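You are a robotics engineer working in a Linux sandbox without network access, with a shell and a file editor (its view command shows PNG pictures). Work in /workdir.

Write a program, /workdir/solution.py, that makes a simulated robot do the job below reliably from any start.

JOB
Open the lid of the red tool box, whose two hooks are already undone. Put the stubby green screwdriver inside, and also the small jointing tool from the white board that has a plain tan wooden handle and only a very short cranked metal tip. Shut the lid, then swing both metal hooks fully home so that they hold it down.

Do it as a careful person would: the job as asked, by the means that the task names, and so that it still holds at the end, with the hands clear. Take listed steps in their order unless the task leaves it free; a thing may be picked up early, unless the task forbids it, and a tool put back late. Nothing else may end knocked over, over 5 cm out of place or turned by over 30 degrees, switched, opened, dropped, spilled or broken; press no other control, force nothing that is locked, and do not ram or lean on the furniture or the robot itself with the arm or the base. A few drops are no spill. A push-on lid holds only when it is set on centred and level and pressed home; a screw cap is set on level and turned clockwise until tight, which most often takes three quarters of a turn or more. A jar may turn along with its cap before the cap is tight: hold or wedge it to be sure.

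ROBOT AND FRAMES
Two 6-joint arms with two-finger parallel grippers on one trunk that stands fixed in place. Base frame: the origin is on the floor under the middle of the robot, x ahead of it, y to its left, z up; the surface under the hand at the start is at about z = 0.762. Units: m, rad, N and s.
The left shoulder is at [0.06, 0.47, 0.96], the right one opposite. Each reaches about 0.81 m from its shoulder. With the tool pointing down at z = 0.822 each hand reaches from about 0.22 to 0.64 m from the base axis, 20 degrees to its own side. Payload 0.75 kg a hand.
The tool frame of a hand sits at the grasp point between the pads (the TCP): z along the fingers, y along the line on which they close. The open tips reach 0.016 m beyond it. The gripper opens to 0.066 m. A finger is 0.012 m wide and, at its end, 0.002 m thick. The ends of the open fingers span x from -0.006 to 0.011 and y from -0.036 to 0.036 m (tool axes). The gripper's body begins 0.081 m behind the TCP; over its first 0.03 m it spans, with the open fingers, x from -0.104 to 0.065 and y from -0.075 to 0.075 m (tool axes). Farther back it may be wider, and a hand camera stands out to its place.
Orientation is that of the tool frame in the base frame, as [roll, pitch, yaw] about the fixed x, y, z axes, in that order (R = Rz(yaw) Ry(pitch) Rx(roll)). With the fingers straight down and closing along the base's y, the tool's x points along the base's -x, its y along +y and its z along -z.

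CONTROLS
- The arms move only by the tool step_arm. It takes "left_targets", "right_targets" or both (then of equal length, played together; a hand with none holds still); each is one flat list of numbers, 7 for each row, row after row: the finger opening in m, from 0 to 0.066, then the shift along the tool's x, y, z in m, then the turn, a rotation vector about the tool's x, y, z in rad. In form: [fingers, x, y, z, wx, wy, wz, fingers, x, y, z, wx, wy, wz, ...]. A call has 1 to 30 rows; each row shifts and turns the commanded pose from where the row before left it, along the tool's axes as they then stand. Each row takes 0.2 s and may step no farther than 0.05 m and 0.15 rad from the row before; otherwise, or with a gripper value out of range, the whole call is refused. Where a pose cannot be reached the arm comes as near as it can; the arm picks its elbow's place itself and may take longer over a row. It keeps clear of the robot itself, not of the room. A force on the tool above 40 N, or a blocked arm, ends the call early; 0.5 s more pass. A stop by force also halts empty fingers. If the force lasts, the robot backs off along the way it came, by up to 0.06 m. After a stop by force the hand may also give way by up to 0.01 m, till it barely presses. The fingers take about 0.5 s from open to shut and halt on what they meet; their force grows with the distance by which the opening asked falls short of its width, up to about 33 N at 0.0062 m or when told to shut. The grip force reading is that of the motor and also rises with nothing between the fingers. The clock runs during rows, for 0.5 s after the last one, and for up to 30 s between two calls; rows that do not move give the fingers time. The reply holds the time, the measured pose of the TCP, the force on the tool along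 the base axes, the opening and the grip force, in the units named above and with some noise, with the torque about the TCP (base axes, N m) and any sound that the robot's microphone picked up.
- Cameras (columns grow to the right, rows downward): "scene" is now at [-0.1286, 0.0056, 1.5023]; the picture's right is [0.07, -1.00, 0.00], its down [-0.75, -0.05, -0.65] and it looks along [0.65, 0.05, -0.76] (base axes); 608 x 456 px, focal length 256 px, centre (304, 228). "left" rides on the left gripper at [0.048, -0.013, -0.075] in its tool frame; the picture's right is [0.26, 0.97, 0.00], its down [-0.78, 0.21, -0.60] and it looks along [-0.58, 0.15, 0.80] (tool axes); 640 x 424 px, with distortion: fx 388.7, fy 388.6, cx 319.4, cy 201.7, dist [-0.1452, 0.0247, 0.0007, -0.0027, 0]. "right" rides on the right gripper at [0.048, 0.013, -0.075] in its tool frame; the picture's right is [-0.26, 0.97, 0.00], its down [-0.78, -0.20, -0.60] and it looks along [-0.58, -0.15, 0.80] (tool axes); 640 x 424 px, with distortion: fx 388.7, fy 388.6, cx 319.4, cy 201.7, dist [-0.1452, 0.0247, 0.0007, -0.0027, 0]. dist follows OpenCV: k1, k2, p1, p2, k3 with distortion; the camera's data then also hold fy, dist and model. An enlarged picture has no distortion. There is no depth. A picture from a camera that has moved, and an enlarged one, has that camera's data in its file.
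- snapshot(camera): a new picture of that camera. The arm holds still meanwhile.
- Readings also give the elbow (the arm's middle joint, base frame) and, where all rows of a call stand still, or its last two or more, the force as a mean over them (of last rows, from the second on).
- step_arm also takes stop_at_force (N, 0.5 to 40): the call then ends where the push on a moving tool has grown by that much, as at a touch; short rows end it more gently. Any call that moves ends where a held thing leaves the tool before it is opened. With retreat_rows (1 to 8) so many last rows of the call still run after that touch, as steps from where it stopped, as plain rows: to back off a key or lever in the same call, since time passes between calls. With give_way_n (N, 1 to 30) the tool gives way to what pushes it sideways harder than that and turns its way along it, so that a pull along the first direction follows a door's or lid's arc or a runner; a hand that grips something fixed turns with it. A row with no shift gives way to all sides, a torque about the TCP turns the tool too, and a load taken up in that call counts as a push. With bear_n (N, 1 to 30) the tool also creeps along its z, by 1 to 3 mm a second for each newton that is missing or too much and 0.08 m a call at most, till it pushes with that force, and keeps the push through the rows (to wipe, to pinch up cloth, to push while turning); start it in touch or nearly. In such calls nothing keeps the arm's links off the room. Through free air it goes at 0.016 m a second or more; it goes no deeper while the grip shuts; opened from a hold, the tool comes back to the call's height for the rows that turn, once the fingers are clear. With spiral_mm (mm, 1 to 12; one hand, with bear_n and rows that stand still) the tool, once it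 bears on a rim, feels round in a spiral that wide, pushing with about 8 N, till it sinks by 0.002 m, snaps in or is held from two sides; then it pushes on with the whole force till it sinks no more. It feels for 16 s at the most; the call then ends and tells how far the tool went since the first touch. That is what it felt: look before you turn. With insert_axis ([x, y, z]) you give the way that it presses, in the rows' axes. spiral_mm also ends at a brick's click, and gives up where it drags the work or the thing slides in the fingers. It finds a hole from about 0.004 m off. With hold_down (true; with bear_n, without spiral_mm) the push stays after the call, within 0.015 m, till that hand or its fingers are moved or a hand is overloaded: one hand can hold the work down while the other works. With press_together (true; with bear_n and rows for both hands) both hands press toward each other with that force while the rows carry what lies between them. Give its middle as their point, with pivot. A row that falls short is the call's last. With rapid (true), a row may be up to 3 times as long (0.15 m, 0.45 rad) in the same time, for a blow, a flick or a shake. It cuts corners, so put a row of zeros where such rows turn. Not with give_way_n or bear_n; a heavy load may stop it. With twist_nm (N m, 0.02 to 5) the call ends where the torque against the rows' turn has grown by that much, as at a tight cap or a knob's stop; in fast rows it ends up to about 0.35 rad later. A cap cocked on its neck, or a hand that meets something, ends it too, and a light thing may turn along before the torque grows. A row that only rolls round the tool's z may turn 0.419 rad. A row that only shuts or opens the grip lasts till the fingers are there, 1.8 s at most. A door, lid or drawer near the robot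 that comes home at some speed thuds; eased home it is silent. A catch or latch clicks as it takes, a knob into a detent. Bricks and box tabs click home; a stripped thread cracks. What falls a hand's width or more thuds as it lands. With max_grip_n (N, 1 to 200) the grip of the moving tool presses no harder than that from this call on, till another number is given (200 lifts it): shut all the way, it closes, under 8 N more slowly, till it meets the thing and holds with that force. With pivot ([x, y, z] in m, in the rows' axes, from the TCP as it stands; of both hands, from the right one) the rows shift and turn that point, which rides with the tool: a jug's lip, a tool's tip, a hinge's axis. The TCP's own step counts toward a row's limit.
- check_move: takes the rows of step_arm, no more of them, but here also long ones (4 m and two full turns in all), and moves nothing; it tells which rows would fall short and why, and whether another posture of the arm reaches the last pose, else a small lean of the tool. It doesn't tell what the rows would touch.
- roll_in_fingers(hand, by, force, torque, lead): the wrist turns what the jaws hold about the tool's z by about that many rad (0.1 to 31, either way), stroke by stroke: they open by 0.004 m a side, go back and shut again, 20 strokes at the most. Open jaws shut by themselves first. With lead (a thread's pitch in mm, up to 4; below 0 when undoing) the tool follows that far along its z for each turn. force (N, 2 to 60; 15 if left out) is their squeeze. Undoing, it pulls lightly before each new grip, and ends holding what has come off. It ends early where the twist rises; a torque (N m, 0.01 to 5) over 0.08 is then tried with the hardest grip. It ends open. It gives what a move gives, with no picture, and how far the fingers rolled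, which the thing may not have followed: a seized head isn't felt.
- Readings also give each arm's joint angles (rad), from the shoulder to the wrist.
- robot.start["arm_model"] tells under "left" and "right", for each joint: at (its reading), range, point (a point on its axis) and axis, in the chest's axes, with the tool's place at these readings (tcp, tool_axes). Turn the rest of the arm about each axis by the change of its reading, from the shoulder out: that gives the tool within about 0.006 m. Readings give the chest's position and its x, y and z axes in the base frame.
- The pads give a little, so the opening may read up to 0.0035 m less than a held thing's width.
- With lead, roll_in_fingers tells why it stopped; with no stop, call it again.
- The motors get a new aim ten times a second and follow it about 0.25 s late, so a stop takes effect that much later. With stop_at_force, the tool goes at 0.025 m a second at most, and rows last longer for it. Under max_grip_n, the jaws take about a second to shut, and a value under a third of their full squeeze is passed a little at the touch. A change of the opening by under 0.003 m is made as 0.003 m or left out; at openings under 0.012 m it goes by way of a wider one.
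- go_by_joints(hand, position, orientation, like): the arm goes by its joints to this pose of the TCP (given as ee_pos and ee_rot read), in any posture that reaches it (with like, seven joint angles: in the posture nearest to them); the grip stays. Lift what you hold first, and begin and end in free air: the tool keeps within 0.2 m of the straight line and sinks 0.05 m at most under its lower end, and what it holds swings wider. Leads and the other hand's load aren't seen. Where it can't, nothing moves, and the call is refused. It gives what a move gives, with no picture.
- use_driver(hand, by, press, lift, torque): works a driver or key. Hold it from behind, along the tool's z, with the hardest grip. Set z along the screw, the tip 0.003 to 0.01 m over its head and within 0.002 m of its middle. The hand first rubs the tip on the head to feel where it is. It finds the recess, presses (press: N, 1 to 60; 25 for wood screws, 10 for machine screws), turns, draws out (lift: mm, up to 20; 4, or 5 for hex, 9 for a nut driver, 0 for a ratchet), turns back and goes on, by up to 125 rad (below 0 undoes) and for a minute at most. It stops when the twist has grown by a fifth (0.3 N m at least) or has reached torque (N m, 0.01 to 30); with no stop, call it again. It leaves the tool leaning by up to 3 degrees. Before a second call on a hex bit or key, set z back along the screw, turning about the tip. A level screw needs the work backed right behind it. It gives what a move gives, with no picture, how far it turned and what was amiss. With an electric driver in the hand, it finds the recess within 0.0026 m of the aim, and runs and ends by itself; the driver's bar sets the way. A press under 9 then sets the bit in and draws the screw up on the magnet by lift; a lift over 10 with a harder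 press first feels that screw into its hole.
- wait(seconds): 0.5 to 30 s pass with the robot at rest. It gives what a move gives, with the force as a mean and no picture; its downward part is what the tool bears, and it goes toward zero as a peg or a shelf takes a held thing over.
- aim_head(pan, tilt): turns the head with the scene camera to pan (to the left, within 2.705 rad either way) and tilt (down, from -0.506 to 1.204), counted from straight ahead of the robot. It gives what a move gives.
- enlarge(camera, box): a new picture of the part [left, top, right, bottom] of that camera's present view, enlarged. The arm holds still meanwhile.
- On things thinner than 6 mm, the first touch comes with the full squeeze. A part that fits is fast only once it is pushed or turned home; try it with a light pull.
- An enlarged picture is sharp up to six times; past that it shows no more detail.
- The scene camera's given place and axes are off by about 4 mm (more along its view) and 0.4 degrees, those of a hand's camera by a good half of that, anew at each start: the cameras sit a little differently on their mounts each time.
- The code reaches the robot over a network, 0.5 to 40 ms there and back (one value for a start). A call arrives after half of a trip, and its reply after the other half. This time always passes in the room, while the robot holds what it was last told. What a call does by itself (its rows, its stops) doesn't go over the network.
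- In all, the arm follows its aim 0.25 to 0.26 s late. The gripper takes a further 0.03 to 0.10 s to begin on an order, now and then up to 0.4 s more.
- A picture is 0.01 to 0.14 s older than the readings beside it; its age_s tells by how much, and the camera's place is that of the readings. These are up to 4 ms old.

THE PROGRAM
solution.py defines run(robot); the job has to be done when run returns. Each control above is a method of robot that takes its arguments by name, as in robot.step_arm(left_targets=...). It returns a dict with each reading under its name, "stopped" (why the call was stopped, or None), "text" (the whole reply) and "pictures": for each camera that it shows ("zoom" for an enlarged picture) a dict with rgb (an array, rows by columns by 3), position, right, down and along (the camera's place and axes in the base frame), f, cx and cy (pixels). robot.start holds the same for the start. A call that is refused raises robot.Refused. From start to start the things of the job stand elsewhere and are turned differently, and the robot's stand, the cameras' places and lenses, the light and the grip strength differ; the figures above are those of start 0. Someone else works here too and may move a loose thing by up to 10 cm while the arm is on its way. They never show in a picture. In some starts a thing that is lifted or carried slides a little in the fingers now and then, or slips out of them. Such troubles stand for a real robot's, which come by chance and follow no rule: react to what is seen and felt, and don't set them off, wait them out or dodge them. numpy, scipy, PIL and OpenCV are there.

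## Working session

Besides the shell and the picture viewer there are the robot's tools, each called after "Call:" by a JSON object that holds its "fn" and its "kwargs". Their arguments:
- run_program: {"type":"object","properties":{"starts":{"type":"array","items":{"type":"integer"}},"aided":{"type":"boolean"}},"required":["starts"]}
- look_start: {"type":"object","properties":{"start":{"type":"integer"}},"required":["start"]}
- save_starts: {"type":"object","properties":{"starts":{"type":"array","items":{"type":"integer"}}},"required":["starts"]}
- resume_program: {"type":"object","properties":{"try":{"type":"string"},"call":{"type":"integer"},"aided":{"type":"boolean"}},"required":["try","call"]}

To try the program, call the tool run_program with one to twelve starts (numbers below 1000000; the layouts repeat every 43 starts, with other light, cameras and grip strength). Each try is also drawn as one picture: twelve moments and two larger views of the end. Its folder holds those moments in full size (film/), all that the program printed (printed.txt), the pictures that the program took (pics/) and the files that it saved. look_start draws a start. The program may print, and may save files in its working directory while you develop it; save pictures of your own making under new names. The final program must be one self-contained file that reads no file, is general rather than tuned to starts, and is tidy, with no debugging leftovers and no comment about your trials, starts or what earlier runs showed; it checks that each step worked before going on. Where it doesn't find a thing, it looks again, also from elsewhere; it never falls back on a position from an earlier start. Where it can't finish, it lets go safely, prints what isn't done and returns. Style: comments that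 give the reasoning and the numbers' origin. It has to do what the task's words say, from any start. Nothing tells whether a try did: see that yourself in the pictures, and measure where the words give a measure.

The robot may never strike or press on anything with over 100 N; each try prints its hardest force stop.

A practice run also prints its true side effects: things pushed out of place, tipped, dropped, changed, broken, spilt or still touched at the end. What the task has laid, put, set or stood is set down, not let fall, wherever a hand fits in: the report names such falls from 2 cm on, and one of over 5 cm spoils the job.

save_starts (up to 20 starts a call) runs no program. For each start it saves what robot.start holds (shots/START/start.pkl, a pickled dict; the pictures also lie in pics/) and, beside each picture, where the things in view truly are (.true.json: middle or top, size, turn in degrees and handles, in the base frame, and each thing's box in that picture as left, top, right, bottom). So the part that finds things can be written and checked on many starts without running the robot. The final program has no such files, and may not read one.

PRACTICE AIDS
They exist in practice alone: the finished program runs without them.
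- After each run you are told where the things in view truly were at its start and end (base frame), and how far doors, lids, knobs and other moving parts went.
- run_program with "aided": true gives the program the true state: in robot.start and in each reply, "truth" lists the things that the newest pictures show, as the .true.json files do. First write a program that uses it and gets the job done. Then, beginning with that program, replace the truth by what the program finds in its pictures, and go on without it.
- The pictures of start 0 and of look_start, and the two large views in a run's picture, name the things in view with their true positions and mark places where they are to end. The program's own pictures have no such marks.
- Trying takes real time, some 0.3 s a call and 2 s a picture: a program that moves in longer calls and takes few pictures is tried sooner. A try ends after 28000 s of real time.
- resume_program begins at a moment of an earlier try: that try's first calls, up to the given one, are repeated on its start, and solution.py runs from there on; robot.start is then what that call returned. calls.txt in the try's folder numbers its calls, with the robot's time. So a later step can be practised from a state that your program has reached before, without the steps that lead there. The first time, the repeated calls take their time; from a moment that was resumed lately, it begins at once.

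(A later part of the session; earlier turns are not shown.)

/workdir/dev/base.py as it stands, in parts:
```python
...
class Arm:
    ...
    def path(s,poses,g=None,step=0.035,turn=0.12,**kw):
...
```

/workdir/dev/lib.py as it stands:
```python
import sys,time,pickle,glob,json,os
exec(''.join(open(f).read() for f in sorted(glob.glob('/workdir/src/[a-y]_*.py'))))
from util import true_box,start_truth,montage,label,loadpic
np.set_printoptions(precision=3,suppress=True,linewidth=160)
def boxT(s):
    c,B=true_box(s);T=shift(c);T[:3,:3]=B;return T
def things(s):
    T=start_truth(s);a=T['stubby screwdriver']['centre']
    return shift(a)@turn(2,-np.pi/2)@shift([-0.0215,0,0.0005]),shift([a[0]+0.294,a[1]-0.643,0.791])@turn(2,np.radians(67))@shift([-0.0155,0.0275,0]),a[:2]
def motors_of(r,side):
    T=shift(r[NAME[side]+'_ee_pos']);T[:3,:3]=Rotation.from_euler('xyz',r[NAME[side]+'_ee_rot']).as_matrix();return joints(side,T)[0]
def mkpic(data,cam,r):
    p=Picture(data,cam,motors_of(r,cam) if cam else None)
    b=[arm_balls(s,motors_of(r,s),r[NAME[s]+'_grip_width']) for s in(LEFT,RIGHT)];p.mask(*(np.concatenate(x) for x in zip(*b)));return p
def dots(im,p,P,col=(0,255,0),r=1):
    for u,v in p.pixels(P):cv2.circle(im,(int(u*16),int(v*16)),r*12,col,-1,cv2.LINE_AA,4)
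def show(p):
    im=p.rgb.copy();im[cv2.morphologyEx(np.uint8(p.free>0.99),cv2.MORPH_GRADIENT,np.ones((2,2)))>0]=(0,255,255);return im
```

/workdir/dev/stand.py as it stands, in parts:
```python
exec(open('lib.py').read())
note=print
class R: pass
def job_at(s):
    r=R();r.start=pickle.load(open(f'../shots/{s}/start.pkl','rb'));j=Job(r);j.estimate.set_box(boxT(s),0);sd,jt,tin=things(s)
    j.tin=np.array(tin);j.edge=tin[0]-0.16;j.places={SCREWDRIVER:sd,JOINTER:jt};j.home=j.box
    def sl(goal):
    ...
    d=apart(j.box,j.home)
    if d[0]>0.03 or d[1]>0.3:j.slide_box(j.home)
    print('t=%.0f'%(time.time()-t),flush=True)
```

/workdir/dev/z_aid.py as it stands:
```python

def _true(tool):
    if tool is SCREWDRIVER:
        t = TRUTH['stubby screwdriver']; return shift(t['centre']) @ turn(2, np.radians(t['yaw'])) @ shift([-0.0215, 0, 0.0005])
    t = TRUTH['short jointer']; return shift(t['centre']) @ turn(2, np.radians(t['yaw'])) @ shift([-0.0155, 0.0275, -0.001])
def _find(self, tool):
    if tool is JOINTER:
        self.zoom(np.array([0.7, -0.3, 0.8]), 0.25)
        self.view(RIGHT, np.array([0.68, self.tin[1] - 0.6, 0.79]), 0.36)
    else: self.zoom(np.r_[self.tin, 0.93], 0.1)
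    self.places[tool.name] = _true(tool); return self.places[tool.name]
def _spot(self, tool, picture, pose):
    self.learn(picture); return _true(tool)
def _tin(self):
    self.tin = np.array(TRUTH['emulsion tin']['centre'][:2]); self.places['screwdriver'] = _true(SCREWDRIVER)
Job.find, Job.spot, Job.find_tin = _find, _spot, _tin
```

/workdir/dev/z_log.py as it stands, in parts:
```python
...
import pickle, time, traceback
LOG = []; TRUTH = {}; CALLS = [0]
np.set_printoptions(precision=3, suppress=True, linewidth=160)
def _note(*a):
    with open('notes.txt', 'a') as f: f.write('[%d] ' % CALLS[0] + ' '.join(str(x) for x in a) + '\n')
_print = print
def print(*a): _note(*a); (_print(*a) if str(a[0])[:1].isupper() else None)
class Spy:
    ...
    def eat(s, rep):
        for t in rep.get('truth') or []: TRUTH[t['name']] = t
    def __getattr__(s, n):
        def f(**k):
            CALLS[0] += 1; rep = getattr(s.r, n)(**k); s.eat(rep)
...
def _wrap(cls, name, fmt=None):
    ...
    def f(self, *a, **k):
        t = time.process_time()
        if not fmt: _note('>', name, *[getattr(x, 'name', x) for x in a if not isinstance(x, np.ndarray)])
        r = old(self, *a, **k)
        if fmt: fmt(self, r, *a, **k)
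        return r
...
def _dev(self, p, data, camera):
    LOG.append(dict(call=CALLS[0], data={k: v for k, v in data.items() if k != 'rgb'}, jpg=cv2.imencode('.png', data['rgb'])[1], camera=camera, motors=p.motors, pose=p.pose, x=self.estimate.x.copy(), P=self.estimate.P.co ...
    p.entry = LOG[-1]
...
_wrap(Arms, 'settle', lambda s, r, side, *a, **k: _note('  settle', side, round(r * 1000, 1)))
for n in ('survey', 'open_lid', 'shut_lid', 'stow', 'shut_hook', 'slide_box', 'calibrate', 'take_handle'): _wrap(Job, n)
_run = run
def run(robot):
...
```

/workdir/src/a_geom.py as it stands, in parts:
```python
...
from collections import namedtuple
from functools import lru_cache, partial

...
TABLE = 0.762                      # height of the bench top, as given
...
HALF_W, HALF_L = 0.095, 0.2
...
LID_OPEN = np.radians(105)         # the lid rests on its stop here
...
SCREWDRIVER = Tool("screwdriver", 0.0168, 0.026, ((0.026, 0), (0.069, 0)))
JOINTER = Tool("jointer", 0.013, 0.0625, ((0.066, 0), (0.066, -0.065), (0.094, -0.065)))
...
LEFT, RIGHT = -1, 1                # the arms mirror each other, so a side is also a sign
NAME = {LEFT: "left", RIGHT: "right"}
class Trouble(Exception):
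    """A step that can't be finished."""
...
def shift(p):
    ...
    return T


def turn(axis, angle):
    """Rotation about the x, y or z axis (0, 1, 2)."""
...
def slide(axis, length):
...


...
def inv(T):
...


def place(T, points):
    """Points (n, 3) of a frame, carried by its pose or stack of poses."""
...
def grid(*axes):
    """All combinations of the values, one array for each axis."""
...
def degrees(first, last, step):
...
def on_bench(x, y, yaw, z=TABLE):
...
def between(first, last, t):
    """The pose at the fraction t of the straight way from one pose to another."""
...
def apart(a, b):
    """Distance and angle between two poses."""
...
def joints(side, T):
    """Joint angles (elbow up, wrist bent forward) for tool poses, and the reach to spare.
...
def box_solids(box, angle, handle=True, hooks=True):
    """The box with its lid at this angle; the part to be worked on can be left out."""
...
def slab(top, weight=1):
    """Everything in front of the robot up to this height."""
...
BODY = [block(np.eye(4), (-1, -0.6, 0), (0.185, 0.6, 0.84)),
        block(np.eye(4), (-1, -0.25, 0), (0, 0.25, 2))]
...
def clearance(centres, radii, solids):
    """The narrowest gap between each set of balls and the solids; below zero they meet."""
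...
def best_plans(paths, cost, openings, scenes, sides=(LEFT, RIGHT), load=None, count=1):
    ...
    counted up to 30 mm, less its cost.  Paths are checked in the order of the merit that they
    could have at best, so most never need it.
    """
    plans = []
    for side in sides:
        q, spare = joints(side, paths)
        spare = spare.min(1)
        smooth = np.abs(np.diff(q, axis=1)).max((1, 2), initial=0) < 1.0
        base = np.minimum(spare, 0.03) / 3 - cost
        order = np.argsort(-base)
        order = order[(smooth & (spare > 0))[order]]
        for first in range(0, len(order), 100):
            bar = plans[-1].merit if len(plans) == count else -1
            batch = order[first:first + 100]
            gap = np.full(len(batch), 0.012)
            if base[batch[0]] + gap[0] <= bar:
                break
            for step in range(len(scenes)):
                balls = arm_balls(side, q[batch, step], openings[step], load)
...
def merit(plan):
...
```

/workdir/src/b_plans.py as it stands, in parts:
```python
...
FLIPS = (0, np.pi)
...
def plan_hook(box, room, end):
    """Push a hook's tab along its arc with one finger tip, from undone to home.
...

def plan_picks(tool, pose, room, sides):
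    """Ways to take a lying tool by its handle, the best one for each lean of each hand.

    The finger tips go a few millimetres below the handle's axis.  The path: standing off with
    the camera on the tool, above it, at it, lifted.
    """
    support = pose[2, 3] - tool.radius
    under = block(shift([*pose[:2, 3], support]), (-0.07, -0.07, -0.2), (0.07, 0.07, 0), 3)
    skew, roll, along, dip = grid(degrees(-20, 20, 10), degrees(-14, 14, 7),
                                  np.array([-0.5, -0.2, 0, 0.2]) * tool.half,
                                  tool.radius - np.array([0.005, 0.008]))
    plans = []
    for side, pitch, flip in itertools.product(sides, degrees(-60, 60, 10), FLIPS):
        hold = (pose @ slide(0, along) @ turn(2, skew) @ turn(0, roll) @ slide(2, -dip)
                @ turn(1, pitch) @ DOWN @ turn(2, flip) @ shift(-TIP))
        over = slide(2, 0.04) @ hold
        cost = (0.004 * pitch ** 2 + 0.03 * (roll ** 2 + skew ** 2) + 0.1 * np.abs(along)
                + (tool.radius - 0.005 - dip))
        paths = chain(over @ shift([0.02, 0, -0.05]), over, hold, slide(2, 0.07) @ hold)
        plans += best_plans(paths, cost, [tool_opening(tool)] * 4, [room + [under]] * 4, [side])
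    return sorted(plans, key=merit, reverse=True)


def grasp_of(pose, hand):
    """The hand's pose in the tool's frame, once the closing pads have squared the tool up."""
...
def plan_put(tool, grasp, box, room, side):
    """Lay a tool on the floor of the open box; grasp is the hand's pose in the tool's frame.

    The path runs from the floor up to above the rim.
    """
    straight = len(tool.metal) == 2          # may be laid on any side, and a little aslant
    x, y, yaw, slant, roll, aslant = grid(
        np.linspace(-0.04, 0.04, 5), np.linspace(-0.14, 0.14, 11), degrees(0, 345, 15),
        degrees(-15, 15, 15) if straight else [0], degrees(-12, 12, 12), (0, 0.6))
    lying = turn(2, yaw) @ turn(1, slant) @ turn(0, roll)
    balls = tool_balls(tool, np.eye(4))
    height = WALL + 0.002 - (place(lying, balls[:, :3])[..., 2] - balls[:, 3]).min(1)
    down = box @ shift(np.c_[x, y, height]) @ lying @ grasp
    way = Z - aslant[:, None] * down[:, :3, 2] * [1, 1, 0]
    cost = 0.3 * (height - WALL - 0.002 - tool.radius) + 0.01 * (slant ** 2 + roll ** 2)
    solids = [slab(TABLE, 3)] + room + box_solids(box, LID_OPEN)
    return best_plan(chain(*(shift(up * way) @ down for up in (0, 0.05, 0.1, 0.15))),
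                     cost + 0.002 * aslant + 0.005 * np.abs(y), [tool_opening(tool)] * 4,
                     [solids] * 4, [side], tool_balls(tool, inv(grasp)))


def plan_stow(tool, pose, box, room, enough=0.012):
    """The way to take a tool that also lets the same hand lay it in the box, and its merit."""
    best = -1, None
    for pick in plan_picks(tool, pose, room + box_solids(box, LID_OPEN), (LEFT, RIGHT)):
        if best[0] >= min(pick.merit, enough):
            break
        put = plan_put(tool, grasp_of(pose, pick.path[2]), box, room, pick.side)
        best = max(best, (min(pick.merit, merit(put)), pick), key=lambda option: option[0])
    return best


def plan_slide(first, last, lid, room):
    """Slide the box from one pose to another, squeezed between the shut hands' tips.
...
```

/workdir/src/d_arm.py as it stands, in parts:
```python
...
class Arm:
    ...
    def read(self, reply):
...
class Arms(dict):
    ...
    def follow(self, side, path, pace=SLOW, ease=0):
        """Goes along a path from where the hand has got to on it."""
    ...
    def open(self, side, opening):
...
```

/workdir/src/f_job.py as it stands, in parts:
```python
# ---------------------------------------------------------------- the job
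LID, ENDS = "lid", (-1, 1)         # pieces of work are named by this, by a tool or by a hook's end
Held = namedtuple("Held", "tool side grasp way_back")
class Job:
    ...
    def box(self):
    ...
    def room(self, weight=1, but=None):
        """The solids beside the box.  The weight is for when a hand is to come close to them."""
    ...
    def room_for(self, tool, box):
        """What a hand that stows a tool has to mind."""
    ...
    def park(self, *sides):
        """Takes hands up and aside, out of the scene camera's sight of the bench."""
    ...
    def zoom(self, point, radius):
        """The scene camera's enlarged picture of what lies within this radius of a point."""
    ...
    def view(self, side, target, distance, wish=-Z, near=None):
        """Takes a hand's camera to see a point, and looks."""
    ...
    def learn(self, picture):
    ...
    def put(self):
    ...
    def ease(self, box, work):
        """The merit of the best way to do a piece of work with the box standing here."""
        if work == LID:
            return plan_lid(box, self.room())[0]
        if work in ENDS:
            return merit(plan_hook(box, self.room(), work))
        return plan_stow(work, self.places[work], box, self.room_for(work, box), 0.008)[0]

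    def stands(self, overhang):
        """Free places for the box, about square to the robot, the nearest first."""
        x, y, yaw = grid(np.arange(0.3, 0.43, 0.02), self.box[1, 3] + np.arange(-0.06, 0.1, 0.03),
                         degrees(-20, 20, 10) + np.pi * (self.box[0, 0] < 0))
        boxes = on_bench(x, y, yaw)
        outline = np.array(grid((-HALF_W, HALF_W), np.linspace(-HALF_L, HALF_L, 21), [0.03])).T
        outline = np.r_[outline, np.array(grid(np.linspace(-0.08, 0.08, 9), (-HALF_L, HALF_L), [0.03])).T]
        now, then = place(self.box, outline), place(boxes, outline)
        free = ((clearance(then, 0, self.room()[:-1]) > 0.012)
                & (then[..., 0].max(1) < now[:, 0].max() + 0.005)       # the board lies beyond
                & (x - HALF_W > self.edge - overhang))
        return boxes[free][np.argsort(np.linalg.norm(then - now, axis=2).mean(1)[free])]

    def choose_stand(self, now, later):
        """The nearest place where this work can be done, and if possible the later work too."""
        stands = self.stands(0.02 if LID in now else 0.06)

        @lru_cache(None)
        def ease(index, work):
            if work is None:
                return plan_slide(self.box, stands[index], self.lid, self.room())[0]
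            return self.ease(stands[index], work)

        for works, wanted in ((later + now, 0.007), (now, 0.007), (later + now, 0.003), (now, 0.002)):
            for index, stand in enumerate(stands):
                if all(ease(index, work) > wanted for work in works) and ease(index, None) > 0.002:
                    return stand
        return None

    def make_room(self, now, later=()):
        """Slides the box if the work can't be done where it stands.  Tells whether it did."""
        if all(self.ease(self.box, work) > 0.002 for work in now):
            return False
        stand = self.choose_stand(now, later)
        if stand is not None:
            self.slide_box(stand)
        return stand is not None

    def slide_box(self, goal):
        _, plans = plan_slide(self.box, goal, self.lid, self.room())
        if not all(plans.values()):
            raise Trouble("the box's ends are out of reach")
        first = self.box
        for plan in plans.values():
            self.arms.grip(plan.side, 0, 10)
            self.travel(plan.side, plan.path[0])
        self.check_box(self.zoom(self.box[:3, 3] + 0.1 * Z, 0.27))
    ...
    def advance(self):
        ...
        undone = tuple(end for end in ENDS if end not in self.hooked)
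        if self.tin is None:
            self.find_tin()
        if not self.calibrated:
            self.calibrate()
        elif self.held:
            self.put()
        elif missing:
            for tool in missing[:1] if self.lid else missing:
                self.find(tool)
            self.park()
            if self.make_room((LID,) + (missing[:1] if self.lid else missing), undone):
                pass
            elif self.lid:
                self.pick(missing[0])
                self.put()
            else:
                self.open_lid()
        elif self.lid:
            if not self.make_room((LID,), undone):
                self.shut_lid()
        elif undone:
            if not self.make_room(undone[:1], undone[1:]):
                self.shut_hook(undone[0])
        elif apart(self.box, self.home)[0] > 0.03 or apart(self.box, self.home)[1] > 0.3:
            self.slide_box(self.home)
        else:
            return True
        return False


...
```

```bash
cd /workdir/dev; cat > st2.py <<'E'
exec(open('stand.py').read().split("if __name__")[0])
s=int(sys.argv[1]);j=job_at(s);f=lambda m:'%3.0f'%(1000*m) if m>-0.5 else '  -'
for x in (0.40,0.36,0.33,0.30):
  for yaw in (-30,-15,0,15,30):
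    row=[]
    for dy in (0.03,0,-0.04,-0.08):
        b=on_bench(x,j.home[1,3]+dy,np.radians(yaw))
        o=np.array(grid((-HALF_W,0,HALF_W),np.linspace(-HALF_L,HALF_L,21),[0.03])).T
        if clearance(place(b,o),0,j.room()[:-1])<0.01:row.append(' '*21);continue
        sl=plan_slide(j.box,b,0,j.room())[1];h=plan_hook(b,j.room(),1)
        t=SCREWDRIVER if s==21 else JOINTER;pk=plan_picks(t,j.places[t],j.room_for(t,b)+box_solids(b,LID_OPEN),(RIGHT,))
        row.append('s'+f(merit(sl[1]))+f(merit(sl[-1]))+' h'+f(merit(h))+(NAME[h.side][0] if h else ' ')+' p'+f(merit(pk[0]) if pk else -1)+'%3d'%len(pk))
    print(x,'%3d'%yaw,'|'.join(row),flush=True)
E
export OMP_NUM_THREADS=1; (python st2.py 21 > /tmp/f0 2>&1 & python st2.py 20 > /tmp/f1 2>&1; wait); cat /tmp/f0; echo; cat /tmp/f1
```

```text
0.4 -30 s 13 19 h  -  p  -  0|s  7 19 h  -  p  -  0|s  - 20 h  -  p  -  0|s  - 21 h  -  p  -  0
0.4 -15 s  - 21 h  -  p  -  0|s  4 19 h  -  p  -  0|s 14 20 h  -  p  -  0|s 10 20 h  -  p  -  0
0.4   0 s  - 21 h  -  p  5  4|s  - 21 h  -  p  5  4|s  8 21 h  -  p  5  4|s 11 21 h  -  p  5  4
0.4  15 s  - 21 h  -  p 11  5|s  - 21 h  -  p 12  5|s  6 21 h  -  p 12  5|s  8 21 h  -  p 12  5
0.4  30 s  - 20 h  -  p 12  5|s  - 20 h  -  p 12  5|s -2 18 h  -  p 12  5|s  - 20 h  -  p  8  3
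0.36 -30                      |                     |                     |                     
0.36 -15 s  - 21 h  -  p  -  0|s  - 21 h  -  p  -  0|s 11 21 h  -  p  -  0|s 13 20 h  -  p  -  0
0.36   0 s  - 21 h  -  p  -  0|s  - 21 h  -  p  -  0|s -2 20 h  -  p  -  0|s 11 21 h  -  p  -  0
0.36  15 s  - 21 h  -  p 11  5|s  - 21 h  -  p  9  3|s -4 20 h  -  p  4  3|s  9 21 h  -  p  -  0
0.36  30                      |                     |                     |                     
0.33 -30                      |                     |                     |                     
0.33 -15                      |                     |                     |                     
0.33   0 s  - 21 h  -  p  -  0|s  - 21 h  -  p  -  0|s  6 21 h  -  p  -  0|s  9 21 h  -  p  -  0
0.33  15                      |                     |                     |                     
0.33  30                      |                     |                     |                     
0.3 -30                      |                     |                     |                     
0.3 -15                      |                     |                     |                     
0.3   0 s  - 21 h  -  p  -  0|s  - 21 h  -  p  -  0|s  - 21 h  -  p  -  0|s  9 21 h  -  p  -  0
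0.3  15                      |                     |                     |                     
0.3  30                      |                     |                     |                     

0.4 -30 s  - 20 h  -  p  2  5|s  - 19 h  -  p  2  5|s  7 19 h  -  p  2  5|s 12 16 h  -  p  2  5
0.4 -15 s  7 18 h  -  p  2  5|s 12 18 h  -  p  2  5|s 13 18 h  -  p  2  5|s 17 19 h  -  p  2  5
0.4   0 s 18 19 h  -  p  2  5|s 18 19 h  -  p  2  5|s 19 20 h  -  p  2  5|s 19 20 h  -  p  2  5
0.4  15 s 19 21 h  -  p  2  5|s 19 21 h  -  p  2  5|s 19 21 h  -  p  2  5|s 19 21 h  -  p  0  4
0.4  30 s 16 21 h  -  p  2  5|s 16 21 h  6l p  2  5|s 17 21 h 11l p  2  5|s 18 20 h 18l p  -  0
0.36 -30                      |                     |                     |                     
0.36 -15 s 15 16 h  -  p  2  5|s 16 16 h  -  p  2  5|s 17 16 h  -  p  2  5|s 18 19 h  -  p  2  5
0.36   0 s 19 19 h  -  p  2  5|s 19 19 h  -  p  2  5|s 19 19 h  -  p  2  5|s 19 21 h  -  p  2  5
0.36  15 s 18 21 h  -  p  2  5|s 18 21 h  -  p  2  5|s 19 21 h  -  p  2  5|s 19 21 h 10l p -2  4
0.36  30                      |                     |                     |                     
0.33 -30                      |                     |                     |                     
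0.33 -15                      |                     |                     |                     
0.33   0 s 19 19 h  -  p  2  5|s 19 19 h  -  p  2  5|s 19 19 h  -  p  2  5|s 19 19 h  -  p  2  5
0.33  15                      |                     |                     |                     
0.33  30                      |                     |                     |                     
0.3 -30                      |                     |                     |                     
0.3 -15                      |                     |                     |                     
0.3   0 s 19 20 h  -  p  2  5|s 19 20 h  -  p  2  5|s 19 20 h -9l p  2  5|s 19 19 h  5l p  2  5
0.3  15                      |                     |                     |                     
0.3  30                      |                     |                     |                     
```

```bash
cd /workdir/dev; cat > st3.py <<'E'
exec(open('stand.py').read().split("if __name__")[0])
s=int(sys.argv[1]);j=job_at(s);f=lambda m:'%3.0f'%(1000*m) if m>-0.5 else '  -'
j.places={}
for x in (0.44,0.40,0.37,0.34,0.30):
  for yaw in (0,15,30,45):
    row=[]
    for dy in (0.04,0,-0.04,-0.08,-0.12):
        b=on_bench(x,j.home[1,3]+dy,np.radians(yaw))
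        o=np.array(grid((-HALF_W,0,HALF_W),np.linspace(-HALF_L,HALF_L,21),[0.03])).T
        if clearance(place(b,o),0,j.room()[:-1])<0.005:row.append(' '*15);continue
        sl=plan_slide(j.box,b,0,j.room());h=plan_hook(b,j.room(),1);h2=plan_hook(b,BODY+[slab(TABLE)],1)
        row.append('s'+f(sl[0])+' h'+f(merit(h))+(NAME[h.side][0] if h else ' ')+f(merit(h2))+(NAME[h2.side][0] if h2 else ' ')+' ')
    if ''.join(row).strip():print('%.2f'%x,'%3d'%yaw,'|'.join(row),flush=True)
E
export OMP_NUM_THREADS=1; (python st3.py 21 > /tmp/f0 2>&1 & python st3.py 6 > /tmp/f1 2>&1; wait); cat /tmp/f0; echo; cat /tmp/f1
```

```text
0.44   0 s -3 h  -   -  |s 12 h  -   -  |s 15 h  -   -  |s 15 h  -   -  |s 10 h  -   -  
0.44  15 s  - h -2l 10l |s 11 h  -   5l |s 15 h  -  -9l |s 15 h  -   -  |s  9 h  -   -  
0.44  30 s  - h  -  17l |s 11 h  -  17l |s 15 h  -  14l |s 13 h  -   9l |s  - h  -  -7l 
0.44  45 s -4 h  -  18l |s  4 h  -  18l |s  3 h  -  17l |s  - h  3r 15l |s  - h 11r 11r 
0.40   0 s  - h  -   -  |s 10 h  -   -  |s 15 h  -   -  |s 15 h  -   -  |s 11 h  -   -  
0.40  15 s  - h  -  15l |s 11 h  -  12l |s 15 h  -   7l |s 15 h  -  -2l |s 13 h  -   -  
0.40  30                |s 10 h  -  17l |s 15 h  -  17l |s 14 h  0l 14l |s  - h  2r  7l 
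0.40  45 s  - h  -  18l |s  3 h  -  18l |s  4 h 10l 18l |s  - h  9l 16l |s  - h 12r 13l 
0.37   0 s  - h  -   2l |s 10 h  -   -  |s 15 h  -   -  |s 15 h  -   -  |s 14 h  -   -  
0.37  15 s  - h  -  16l |s 11 h  -  15l |s 15 h  -  11l |s 15 h  -   6l |s 14 h  -   -  
0.34   0 s  - h  -   8l |s 10 h  -   2l |s 15 h  -   -  |s 15 h  -   -  |s 15 h  -   -  
0.34  15 s  - h  -  17l |s 10 h  -  16l |s 15 h  -  15l |s 15 h  -  10l |s 14 h  2r  3l 
0.30   0 s  - h  -  14l |s 10 h  -   9l |s 15 h  -   3l |s 15 h  -   -  |s 15 h  4r  4r 

0.44   0 s 14 h  -   -  |s 18 h  -   -  |s 18 h  -   -  |s 18 h  -   -  |s 16 h  -   -  
0.44  15 s 18 h  -  12l |s 19 h  -   8l |s 19 h  -   2l |s 19 h  -   -  |s 19 h  -   -  
0.44  30 s 18 h  -  18l |s 19 h  -  17l |s 19 h  -  16l |s 19 h  -  14l |s 18 h  -   7l 
0.44  45 s 17 h  -  18l |s 17 h  8l 18l |s 16 h 18l 18l |s 15 h 16l 16l |s 15 h 10l 13l 
0.40   0 s 16 h  -  -2l |s 18 h  -   -  |s 19 h  -   -  |s 19 h  -   -  |s 18 h  -   -  
0.40  15 s 19 h  -  15l |s 19 h  -  14l |s 19 h  -  10l |s 19 h  -   4l |s 19 h  -   -  
0.40  30 s 18 h  -  18l |s 19 h  -  18l |s 19 h  7l 17l |s 19 h  7l 16l |s 19 h  6l 12l 
0.40  45 s 18 h  6l 18l |s 17 h 11l 18l |s 17 h 18l 18l |s 17 h 15l 17l |s 15 h 13l 16l 
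0.37   0 s 17 h  -   5l |s 18 h  -  -1l |s 19 h  -   -  |s 19 h  -   -  |s 19 h  -   -  
0.37  15 s 19 h  -  17l |s 19 h  -  15l |s 19 h  4l 14l |s 19 h  -  10l |s 19 h  -   2l 
0.34   0 s 18 h  -  10l |s 19 h  -   5l |s 19 h  -  -2l |s 19 h  -   -  |s 19 h  -   -  
0.34  15 s 18 h  -  17l |s 19 h  -  17l |s 19 h  2l 15l |s 19 h  -  13l |s 19 h -3r  7l 
0.30   0 s 18 h  -  15l |s 19 h  -  11l |s 19 h  -   6l |s 19 h  -  -2l |s 19 h -1r -1r 
```

```bash
cd /workdir; cat > dev/sub.py <<'E'
def sub(f,a,b):
    f='/workdir/'+f;s=open(f).read();assert s.count(a)==1,(s.count(a),f,a);open(f,'w').write(s.replace(a,b))
E
cd dev; python - <<'E'
from sub import sub
sub('src/b_plans.py','''    straight = len(tool.metal) == 2          # may be laid on any side, and a little aslant
    x, y, yaw, slant, roll, aslant = grid(
        np.linspace(-0.04, 0.04, 5), np.linspace(-0.14, 0.14, 11), degrees(0, 345, 15),
        degrees(-15, 15, 15) if straight else [0], degrees(-12, 12, 12), (0, 0.6))
''','''    # Where the hand can't lean as it did at the pick, the tool is set down on one end, with
    # its middle at most 2 cm higher than it will lie.
    slants = np.array([0, -0.5, 0.5, -1, 1]) * 0.024 / (tool.half + 0.016)
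    x, y, yaw, slant, roll, aslant = grid(
        np.linspace(-0.04, 0.04, 5), np.linspace(-0.14, 0.14, 11), degrees(0, 345, 15),
        slants, degrees(-12, 12, 12), (0, 0.6))
''')
sub('src/b_plans.py','degrees(-20, 20, 10), degrees(-14, 14, 7),','degrees(-20, 20, 10), degrees(-21, 21, 7),')
sub('src/f_job.py','''np.arange(-0.06, 0.1, 0.03),
                         degrees(-20, 20, 10)''','''np.arange(-0.15, 0.1, 0.03),
                         degrees(-40, 40, 10)''')
sub('src/f_job.py','''x, y, yaw = grid(np.arange(0.3, 0.43, 0.02), self.box[1, 3]''','''x, y, yaw = grid(np.arange(0.3, 0.45, 0.02), self.home[1, 3]''')
sub('src/f_job.py','''now[:, 0].max() + 0.005)''','''place(self.home, outline)[:, 0].max() + 0.005)''')
E
cat > st4.py <<'E'
exec(open('stand.py').read().split("if __name__")[0])
s=int(sys.argv[1]);j=job_at(s);t=SCREWDRIVER if s==21 else JOINTER;pose=j.places[t]
for x,dy,yaw in eval(sys.argv[2]):
    b=on_bench(x,j.home[1,3]+dy,np.radians(yaw));print(x,dy,yaw)
    for pk in plan_picks(t,pose,j.room_for(t,b)+box_solids(b,LID_OPEN),(LEFT,RIGHT))[:40]:
        if s==21 and pk.side==LEFT:continue
        z=(inv(pose)@pk.path[2])[:3,2];g=grasp_of(pose,pk.path[2]);put=plan_put(t,g,b,j.room_for(t,b),pk.side)
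        print('  ',NAME[pk.side][0],'%.1f'%(pk.merit*1000),'p%3.0f r%3.0f'%(np.degrees(np.arcsin(z[0])),np.degrees(np.arctan2(z[1],-z[2]))),'spare %.0f'%(1000*joints(pk.side,pk.path)[1].min()),'put %.1f'%(1000*merit(put)), ((put.path[0]@inv(g))[2,[0,3]]-[0,TABLE]) if put else '')
E
export OMP_NUM_THREADS=1; (python st4.py 21 "[(0.4,-0.04,0),(0.4,-0.04,15),(0.38,-0.04,15)]" > /tmp/f0 2>&1 & python st4.py 20 "[(0.446,0,13),(0.42,0,0),(0.39,0.03,-10)]" > /tmp/f1 2>&1; wait); cat /tmp/f0; echo; cat /tmp/f1
```

```text
0.4 -0.04 0
   r 5.2 p-50 r  0 spare 23 put 15.0 [0.282 0.026]
   r 5.1 p-49 r 12 spare 32 put 16.4 [0.541 0.03 ]
   r 1.2 p-39 r  8 spare 7 put 15.5 [0.541 0.03 ]
   r -0.6 p-39 r  8 spare 1 put 15.3 [0.282 0.026]
0.4 -0.04 15
   r 12.1 p-49 r 12 spare 33 put 14.8 [0.541 0.03 ]
   r 11.5 p-49 r 12 spare 32 put 16.6 [0.282 0.026]
   r 9.1 p-60 r  0 spare 48 put 10.5 [0.541 0.03 ]
   r 6.9 p-39 r  8 spare 5 put 16.0 [0.541 0.03 ]
   r 4.4 p-37 r 16 spare 6 put 20.0 [0.282 0.026]
0.38 -0.04 15
   r 11.6 p-49 r 12 spare 37 put 15.0 [0.282 0.026]
   r 10.5 p-49 r 12 spare 32 put 16.6 [0.282 0.026]
   r 6.5 p-59 r 17 spare 23 put 15.0 [0.282 0.026]
   r -1.3 p-37 r 16 spare 8 put 20.0 [0.282 0.026]
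   r -1.4 p-37 r 16 spare 2 put 17.0 [-0.     0.022]

0.446 0 13
   r 1.8 p 46 r-22 spare 5 put -1000.0 
   r 1.7 p 46 r-22 spare 4 put -1000.0 
   r 0.7 p 37 r-16 spare 1 put -1000.0 
   r -2.8 p 54 r-31 spare 5 put -1000.0 
   r -3.8 p 35 r-22 spare 6 put -1000.0 
0.42 0 0
   r 1.8 p 46 r-22 spare 5 put 11.9 [-0.152  0.026]
   r 1.7 p 46 r-22 spare 4 put 14.9 [0.    0.018]
   r 0.7 p 37 r-16 spare 1 put 13.0 [0.    0.024]
   r -2.8 p 54 r-31 spare 5 put 12.4 [-0.152  0.026]
   r -3.8 p 35 r-22 spare 6 put 16.5 [-0.152  0.026]
0.39 0.03 -10
   r 1.8 p 46 r-22 spare 5 put 14.3 [-0.152  0.026]
   r 1.7 p 46 r-22 spare 4 put 16.9 [0.    0.018]
   r 0.7 p 37 r-16 spare 1 put 16.9 [0.    0.018]
   r -2.8 p 54 r-31 spare 5 put 16.0 [0.    0.024]
   r -3.8 p 35 r-22 spare 6 put 16.6 [-0.152  0.026]
```

```bash
cd /workdir/dev; python - <<'E'
from sub import sub
sub('src/b_plans.py','''    """The way to take a tool that also lets the same hand lay it in the box, and its merit."""
    best = -1, None
    for pick in plan_picks(tool, pose, room + box_solids(box, LID_OPEN), (LEFT, RIGHT)):
        if best[0] >= min(pick.merit, enough):
            break
        put = plan_put(tool, grasp_of(pose, pick.path[2]), box, room, pick.side)
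        best = max(best, (min(pick.merit, merit(put)), pick), key=lambda option: option[0])
    return best
''','''    """The merit of the best pick that also lets the hand lay the tool in the box, and that pick.

    What a pick would lack even with no box there is not counted against the box's place.
    """
    excused = 0.012 - min(max(map(merit, plan_picks(tool, pose, room)), default=0), 0.012)
    best, failed = (-1, None), []
    for pick in plan_picks(tool, pose, room + box_solids(box, LID_OPEN)):
        if best[0] >= min(pick.merit + excused, enough):
            break
        if any(pick.side == other.side and apart(pick.path[2], other.path[2])[1] < 0.4
               for other in failed):
            continue
        put = plan_put(tool, grasp_of(pose, pick.path[2]), box, room, pick.side)
        if put:
            best = max(best, (min(pick.merit + excused, put.merit), pick), key=lambda b: b[0])
        else:
            failed.append(pick)
    return best
''')
sub('src/b_plans.py','def plan_picks(tool, pose, room, sides):','def plan_picks(tool, pose, room):')
sub('src/b_plans.py','itertools.product(sides, degrees(-60, 60, 10), FLIPS)','itertools.product(NAME, degrees(-60, 60, 10), FLIPS)')
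sub('src/a_geom.py','''        base = np.minimum(spare, 0.03) / 3 - cost
''','''        base = np.minimum(np.minimum(spare, 0.03) / 3, spare) - cost
''')
sub('src/a_geom.py','(smooth & (spare > 0))[order]','(smooth & (spare > -0.01))[order]')
E
export OMP_NUM_THREADS=1; (timeout 570 python stand.py 6 20 0 1 4 10 13 15  5 12 22 > /tmp/f0 2>&1 & timeout 570 python stand.py 21 23 25 29 34 35 36 39 40 33 3 8 19 > /tmp/f1 2>&1; wait); cat /tmp/f0 /tmp/f1
```

```text
B  6 0.41  37 -> 0.38 +0.03  30 [19] lid 8 one sd 11 j 9 | -> 0.38 +0.03  10 [17] h 10 -> 0.38 -0.03  30 [19] h 10 -> 0.41 +0.00  37 [19] t=207
B 20 0.45  13 -> 0.42 +0.00  10 [19] lid 9 one sd 12 j 9 | -> 0.42 +0.00   0 [18] h 11 -> 0.36 -0.03  20 [17] h 7 -> 0.45 +0.00  13 [18] t=83
B  0 0.41 -17 -> 0.38 +0.00 -10 [18] lid 21 fork sd 11 j 16 | h 18 h 7 t=18
B  1 0.35  -0 lid 16 fork sd 15 j 17 | h 18 h 9 t=6
B  4 0.39 -21 -> 0.32 -0.03   0 [6] lid 20 fork sd 13 j 17 | h 18 h 8 -> 0.39 +0.00 -21 [18] t=38
B 10 0.38 -39 -> 0.38 +0.00 -10 [3] lid 21 fork sd 13 j 17 | h 17 h 8 -> 0.38 +0.00 -39 [11] t=17
B 13 0.44  -5 lid 8 one sd 11 j 17 | h 15 -> 0.42 +0.03   0 [18] h 9 -> 0.44 +0.00  -5 [18] t=6
B 15 0.40  13 lid 8 one sd 17 j 4 | -> 0.38 +0.00  10 [18] h 8 h 17 t=34
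A  5 0.36 -17 lid 9 one sd 17 j 17 | h 9 h 14 t=4
A 12 0.41 -25 lid 11 one sd 8 j 17 | h 17 h 18 t=5
A 22 0.36 -19 lid 11 one sd 17 j 17 | h 9 h 15 t=5
```

```bash
cd /workdir/dev; cat > prof.py <<'E'
exec(open('stand.py').read().split("if __name__")[0])
import cProfile,pstats
j=job_at(21);b=j.box
def go():
    for w in (LID,1,-1,SCREWDRIVER,JOINTER):
        t=time.time();e=j.ease(b,w);print(getattr(w,'name',w),round(e,4),round(time.time()-t,2))
    t=time.time();plan_slide(b,on_bench(0.38,-0.28,0.2),0,j.room());print('slide',time.time()-t)
cProfile.run('go()','/tmp/p');pstats.Stats('/tmp/p').sort_stats('tottime').print_stats(7)
print(len(j.stands(0.06)))
E
OMP_NUM_THREADS=1 python prof.py 2>&1 | grep -v '^$' | cut -c1-140
```

```text
lid 0.0097 0.32
1 -1 0.13
-1 0.0176 0.09
screwdriver -1 1.81
jointer 0.017 1.04
slide 0.1052250862121582
Fri Dec 25 02:01:28 2026    /tmp/p
         879015 function calls (879007 primitive calls) in 3.502 seconds
   Ordered by: internal time
   List reduced from 181 to 7 due to restriction <7>
   ncalls  tottime  percall  cumtime  percall filename:lineno(function)
     1448    1.094    0.001    1.412    0.001 <string>:292(clearance)
      232    0.465    0.002    0.876    0.004 <string>:157(joints)
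    84491    0.427    0.000    0.427    0.000 {method 'reduce' of 'numpy.ufunc' objects}
    10126    0.377    0.000    0.424    0.000 <string>:62(turn)
     4388    0.124    0.000    0.133    0.000 <string>:93(place)
        8    0.083    0.010    1.785    0.223 <string>:480(plan_put)
196
```

```bash
cd /workdir/dev; python - <<'E'
f='/workdir/src/f_job.py';s=open(f).read()
a=s.index('    def stands(self');b=s.index('    def slide_box')
s=s[:a]+'''    def stands(self, overhang):
        """Free places for the box, as (how far its outline has to go, pose), the nearest first.

        They reach no farther out than the box did at first, as the board lies beyond it.
        """
        x, y, yaw = grid(np.arange(0.3, 0.45, 0.02), self.home[1, 3] + np.arange(-0.15, 0.1, 0.03),
                         degrees(-40, 40, 10) + np.pi * (self.box[0, 0] < 0))
        boxes = on_bench(x, y, yaw)
        patch = np.array(grid(np.linspace(-1, 1, 9), np.linspace(-1, 1, 17), [1])).T
        outline = patch[np.abs(patch[:, :2]).max(1) == 1] * [HALF_W, HALF_L, 0.03]
        then = place(boxes, outline)
        free = ((clearance(then, 0, self.room()[:-1]) > 0.012) & (x - HALF_W > self.edge - overhang)
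                & (then[..., 0].max(1) < place(self.home, outline)[:, 0].max() + 0.005))
        far = np.linalg.norm(then - place(self.box, outline), axis=2).mean(1)
        return sorted(zip(far[free], boxes[free]), key=lambda stand: stand[0])

    def make_room(self, now, later):
        """Slides the box if the work at hand goes badly where it stands.  Tells whether it did.

        A place is worth the least merit of that work, up to 8 mm, less 2 mm for each 0.1 m of
        the way there and 2 mm if the later work would need another slide.  Staying is worth 5 mm.
        """
        best, goal = min(self.ease(self.box, work) for work in now) + 0.005, None
        for far, stand in self.stands(0.02 if LID in now else 0.06):
            cost, least = 0.02 * far, 0.008
            if least - cost <= best:
                break
            cost += 0.002 * any(self.ease(stand, work) < 0.006 for work in later)
            for work in (SLIDE, *now):
                if least - cost > best:
                    least = min(least, self.ease(stand, work))
            if least - cost > best:
                best, goal = least - cost, stand
        if goal is not None:
            self.slide_box(goal)
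        return goal is not None

'''+s[b:]
s=s.replace('''        if work == LID:
            return plan_lid''','''        if work == SLIDE:
            return plan_slide(self.box, box, self.lid, self.room())[0] + 0.003
        if work == LID:
            return plan_lid''').replace('LID, ENDS = "lid", (-1, 1)         # pieces of work are named by this,','SLIDE, LID, ENDS = "slide", "lid", (-1, 1)         # pieces of work are named by these,')
open(f,'w').write(s)
from sub import sub
sub('src/a_geom.py','lru_cache, ','')
E
export OMP_NUM_THREADS=1; (timeout 570 python stand.py 6 20 0 1 4 10 13 15  5 12 22 > /tmp/f0 2>&1 & timeout 570 python stand.py 21 23 25 29 34 35 36 39 40 33 3 8 19 > /tmp/f1 2>&1; wait); cat /tmp/f0 /tmp/f1
```

```text
B  6 0.41  37 lid 18 one sd 3 j 2 | -> 0.38 +0.00  10 [19] h 10 -> 0.38 -0.03  30 [20] h 10 -> 0.41 +0.00  37 [19] t=96
B 20 0.45  13 -> 0.42 +0.00  10 [19] lid 9 one sd 12 j 9 | -> 0.36 -0.06  10 [20] h 12 h 7 -> 0.45 +0.00  13 [19] t=50
B  0 0.41 -17 -> 0.38 +0.00 -10 [18] lid 21 fork sd 11 j 16 | h 18 h 7 t=33
B  1 0.35  -0 lid 16 fork sd 15 j 17 | h 18 h 9 t=6
B  4 0.39 -21 -> 0.32 -0.03   0 [6] lid 20 fork sd 13 j 17 | h 18 h 8 -> 0.39 +0.00 -21 [18] t=31
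B 10 0.38 -39 -> 0.38 -0.03 -10 [9] lid 21 fork sd 11 j 17 | h 18 h 7 -> 0.38 +0.00 -39 [15] t=116
B 13 0.44  -5 lid 8 one sd 11 j 17 | h 15 -> 0.42 +0.03   0 [18] h 9 -> 0.44 +0.00  -5 [18] t=7
B 15 0.40  13 lid 8 one sd 17 j 4 | -> 0.38 +0.00  10 [18] h 8 h 17 t=33
A  5 0.36 -17 lid 9 one sd 17 j 17 | h 9 h 14 t=5
A 12 0.41 -25 lid 11 one sd 8 j 17 | h 17 h 18 t=5
A 22 0.36 -19 lid 11 one sd 17 j 17 | h 9 h 15 t=4
B 21 0.41 -21 -> 0.44 -0.09 -10 [6] lid 12 one sd 2 j 2 | h 11 -> 0.38 -0.15  30 [8] h 11 -> 0.41 +0.00 -21 [-1000] t=353
B 23 0.37 -21 -> 0.34 -0.03   0 [11] lid 16 fork sd 12 j 17 | h 18 h 6 -> 0.37 +0.00 -21 [18] t=24
B 25 0.45 -10 -> 0.38 +0.00  10 [5] lid 9 one sd 12 j 17 | h 10 h 9 -> 0.45 +0.00 -10 [18] t=55
B 29 0.41   8 lid 20 fork sd 17 j 14 | h 4 h 16 t=6
B 34 0.36  22 lid 9 one sd 17 j 7 | -> 0.36 +0.00  10 [17] h 12 h 8 t=41
B 35 0.42  11 lid 8 one sd 16 j 5 | -> 0.40 +0.00   0 [18] h 16 h 9 t=34
B 36 0.36 -17 lid 21 fork sd 9 j 14 | h 18 -> 0.36 +0.00 -10 [18] h 11 t=8
B 39 0.41  20 lid 14 one sd 11 j 9 | -> 0.38 +0.00  10 [20] h 10 h 12 -> 0.41 +0.00  20 [20] t=23
B 40 0.42  -9 lid 20 fork sd 11 j 17 | h 17 -> 0.40 +0.00   0 [18] h 9 t=6
A 33 0.36  23 lid 17 fork sd 17 j 17 | h 11 h 18 t=5
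A  3 0.38   6 lid 10 fork sd 11 j 17 | h 17 h 14 t=4
A  8 0.38  -2 lid 14 fork sd 17 j 17 | h 16 h 11 t=5
A 19 0.37  -6 lid 8 fork sd 15 j 17 | h 16 h 8 t=5
```

```bash
cd /workdir/dev; python - <<'E'
f='/workdir/src/f_job.py';s=open(f).read()
a=s.index('    def make_room(self');b=s.index('    def slide_box')
s=s[:a]+'''    def make_room(self, now, later):
        """Slides the box if the work at hand goes badly where it stands.  Tells whether it did.

        A place is worth the least merit of that work, up to 11 mm, less 6 mm for each slide that
        it takes (to get there, and for the later work) and 2 mm for each 0.1 m of the way.
        """
        def worth(box, works, cost, to_beat):
            least = 0.011
            cost += 0.006 * any(self.ease(box, work) < 0.005 for work in later)
            for work in works:
                if least - cost > to_beat:
                    least = min(least, self.ease(box, work))
            return least - cost

        best, goal = worth(self.box, now, 0, -2), None
        for far, stand in self.stands(0.02 if LID in now else 0.06):
            cost = 0.006 + 0.02 * far
            if 0.011 - cost > best:
                best, goal = max((best, goal), (worth(stand, (SLIDE, *now), cost, best), stand),
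                                 key=lambda option: option[0])
        if goal is not None and best > -0.5:
            self.slide_box(goal)
        return goal is not None and best > -0.5

    def restore_box(self):
        """Slides the box back to where it belongs, or as far that way as the hands can follow."""
        for share in (1, 0.9, 0.8, 0.65, 0.5):
            goal = between(self.box, self.home, share)
            if self.ease(goal, SLIDE) > 0.003:
                return self.slide_box(goal)
        raise Trouble("the box can't be slid back")

'''+s[b:]
s=s.replace("            self.slide_box(self.home)\n","            self.restore_box()\n")
s=s.replace('''            for tool in missing[:1] if self.lid else missing:
                self.find(tool)
            self.park()
            if self.make_room((LID,) + (missing[:1] if self.lid else missing), undone):
''','''            for tool in missing:
                if tool not in self.places:
                    self.find(tool)
            self.park()
            if self.make_room(*((missing[:1], ()) if self.lid else ((LID, *missing), undone))):
''')
s=s.replace("self.stands(0.02 if LID in now else 0.06)","self.stands(0.02 if self.lid or LID in now else 0.06)")
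open(f,'w').write(s)
from sub import sub
sub('dev/stand.py',"    if d[0]>0.03 or d[1]>0.3:j.slide_box(j.home)","    while d[0]>0.03 or d[1]>0.3:j.restore_box();d=apart(j.box,j.home)")
sub('dev/z_log.py',"""_print = print
def print(*a): _note(*a); (_print(*a) if str(a[0])[:1].isupper() else None)""","""_print = print; note = _note
def print(*a): _note(*a); _print(*a)""")
sub('dev/z_log.py',"places=dict(self.places), tin=self.tin))","places={t.name: p for t, p in self.places.items()}, tin=self.tin, held=self.held and (self.held.tool.name, self.held.side, self.held.grasp), hands={s: (a.pose, a.width) for s, a in self.arms.items()}, box=self.box, what=WHAT[0]))")
sub('dev/z_log.py',"LOG = [];","LOG = []; WHAT = [''];")
sub('dev/z_log.py',"        if not fmt: _note('>', name,","        if not fmt: WHAT[0] = name + ''.join(' ' + x.name for x in a if hasattr(x, 'name')); _note('>', name,")
sub('dev/z_log.py',"('survey', 'open_lid', 'shut_lid', 'stow', 'shut_hook', 'slide_box', 'calibrate', 'take_handle')","('survey', 'open_lid', 'shut_lid', 'pick', 'put', 'find', 'shut_hook', 'slide_box', 'calibrate', 'take_handle', 'hook_angle')")
sub('dev/z_log.py',"for t in rep.get('truth') or []: TRUTH[t['name']] = t","""for t in rep.get('truth') or []:
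            old = TRUTH.get(t['name']); TRUTH[t['name']] = t; t['call'] = CALLS[0]
            if old and 'centre' in t and t['name'] not in ('tool box lid',) and 'hook' not in t['name'] and np.linalg.norm(np.subtract(old['centre'], t['centre'])) > 0.006: _note('  truth', t['name'], old['centre'], '->', t['centre'], t.get('yaw'))""")
open('z_aid.py','w').write('''
def _true(tool):
    if tool is SCREWDRIVER:
        t = TRUTH['stubby screwdriver']; return shift(t['centre']) @ turn(2, np.radians(t['yaw'])) @ shift([-0.0215, 0, 0.0005])
    t = TRUTH['short jointer']; return shift(t['centre']) @ turn(2, np.radians(t['yaw'])) @ shift([-0.0155, 0.0275, -0.001])
def _find(self, tool):
    if tool is JOINTER:
        self.zoom([0.68, -0.35, TABLE], 0.22)
        self.view(RIGHT, _true(tool)[:3, 3] + np.random.uniform(-0.05, 0.05, 3) * [1, 1, 0], 0.34)
    else: self.zoom([0.5, 0.3, TABLE + 0.1], 0.3)
    self.places[tool] = _true(tool)
def _spot(self, tool, picture):
    self.learn(picture); old = self.places[tool]; self.places[tool] = _true(tool)
    if apart(old, self.places[tool])[0] > 0.015: raise Trouble('it has been moved')
Job.find, Job.spot = _find, _spot
''')
s=open('/workdir/mk.sh').read();print(s)
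E
cd ..; ./mk.sh dev/z_aid.py dev/z_log.py; cd dev; export OMP_NUM_THREADS=1; (timeout 1500 python stand.py 6 20 0 4 10 13 15  > /tmp/f0 2>&1 &) ; (timeout 1500 python stand.py 21 23 25 29 34 35 36 39 40 > /tmp/f1 2>&1 &)
```

```text
#!/bin/bash
cd /workdir; cat src/[a-y]_*.py "$@" > solution.py; python -m py_compile solution.py && wc -l solution.py

1622 solution.py
```

Call:
{"fn": "run_program", "kwargs": {"starts": [56,43], "aided": true}}

```text
start 56: the program ran to its end; ended at 268 s after 120 calls; force stops 0; side effects: none; picture: runs/012_start56/film.png
truly, at the start (base frame, m): tool box lid middle [0.443, -0.073, 0.915], turned to -0.0 degrees (shut 0.0, open 105.0); stubby screwdriver middle [0.38, 0.31, 0.939], turned -90.0 degrees; tool box middle [0.443, -0.073, 0.822], turned 85.0 degrees; short jointer middle [0.674, -0.333, 0.792], turned 67.0 degrees; lid middle [0.38, 0.31, 0.921], turned -90.0 degrees; emulsion tin middle [0.38, 0.31, 0.84], turned -90.0 degrees
truly, at the end (base frame, m): tool box lid middle [0.263, -0.067, 0.968], turned to 105.0 degrees (shut 0.0, open 105.0); stubby screwdriver middle [0.426, 0.216, 0.779], turned 4.0 degrees; tool box middle [0.417, -0.069, 0.822], turned 89.0 degrees; short jointer middle [0.674, -0.333, 0.792], turned 67.0 degrees; right tool box hook middle [0.524, 0.072, 0.869], turned to 51.3 degrees (shut 0.0, open 80.0); left tool box hook middle [0.519, -0.214, 0.869], turned to 51.5 degrees (shut 0.0, open 80.0); lid middle [0.38, 0.31, 0.921], turned -90.0 degrees; emulsion tin middle [0.38, 0.31, 0.84], turned -90.0 degrees
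truly, parts that move: tool box lid turns from 0 (shut) to 105 (open) degrees: -0 at the start, -0 to 105 on the way, 105 at the end; left tool box hook turns from 0 (shut) to 80 (open) degrees: 50 at the start, 50 to 51.5 on the way, 51.5 at the end; right tool box hook turns from 0 (shut) to 80 (open) degrees: 51.3 at the start, 51.3 to 51.3 on the way, 51.3 at the end
Trouble: stopped in row 5 (left hand): the held thing left the tool; the commanded pose is now the measured one
Trouble: the screwdriver has slipped out of the fingers
Trouble: stopped in row 8 (left hand): the held thing left the tool; the commanded pose is now the measured one
Trouble: the screwdriver has slipped out of the fingers
Trouble: no hand can both take the screwdriver and lay it in the box
Not done

start 43: the program ran to its end; ended at 399 s after 159 calls; force stops 0; side effects: none; picture: runs/012_start43/film.png
truly, at the start (base frame, m): tool box lid middle [0.407, 0.034, 0.915], turned to -0.0 degrees (shut 0.0, open 105.0); stubby screwdriver middle [0.38, 0.41, 0.939], turned -90.0 degrees; tool box middle [0.407, 0.034, 0.822], turned 73.0 degrees; short jointer middle [0.674, -0.233, 0.792], turned 67.0 degrees; lid middle [0.38, 0.41, 0.921], turned -90.0 degrees; emulsion tin middle [0.38, 0.41, 0.84], turned -90.0 degrees
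truly, at the end (base frame, m): tool box lid middle [0.41, 0.041, 0.915], turned to -0.0 degrees (shut 0.0, open 105.0); tool box middle [0.409, 0.041, 0.822], turned 73.0 degrees; right tool box hook middle [0.544, 0.125, 0.889], turned to 0.0 degrees (shut 0.0, open 80.0); left tool box hook middle [0.475, -0.103, 0.889], turned to 0.1 degrees (shut 0.0, open 80.0); lid middle [0.38, 0.41, 0.921], turned -90.0 degrees; emulsion tin middle [0.38, 0.41, 0.84], turned -90.0 degrees
truly, parts that move: tool box lid turns from 0 (shut) to 105 (open) degrees: -0 at the start, -0 to 105 on the way, -0 at the end; left tool box hook turns from 0 (shut) to 80 (open) degrees: 50.3 at the start, -0 to 52.7 on the way, 0.1 at the end; safety drawer slides from 0 (shut) to 330 (open) mm: 0 at the start, 0 to 0 on the way, 0 at the end; right tool box hook turns from 0 (shut) to 80 (open) degrees: 50.7 at the start, -0 to 52.3 on the way, 0 at the end
```

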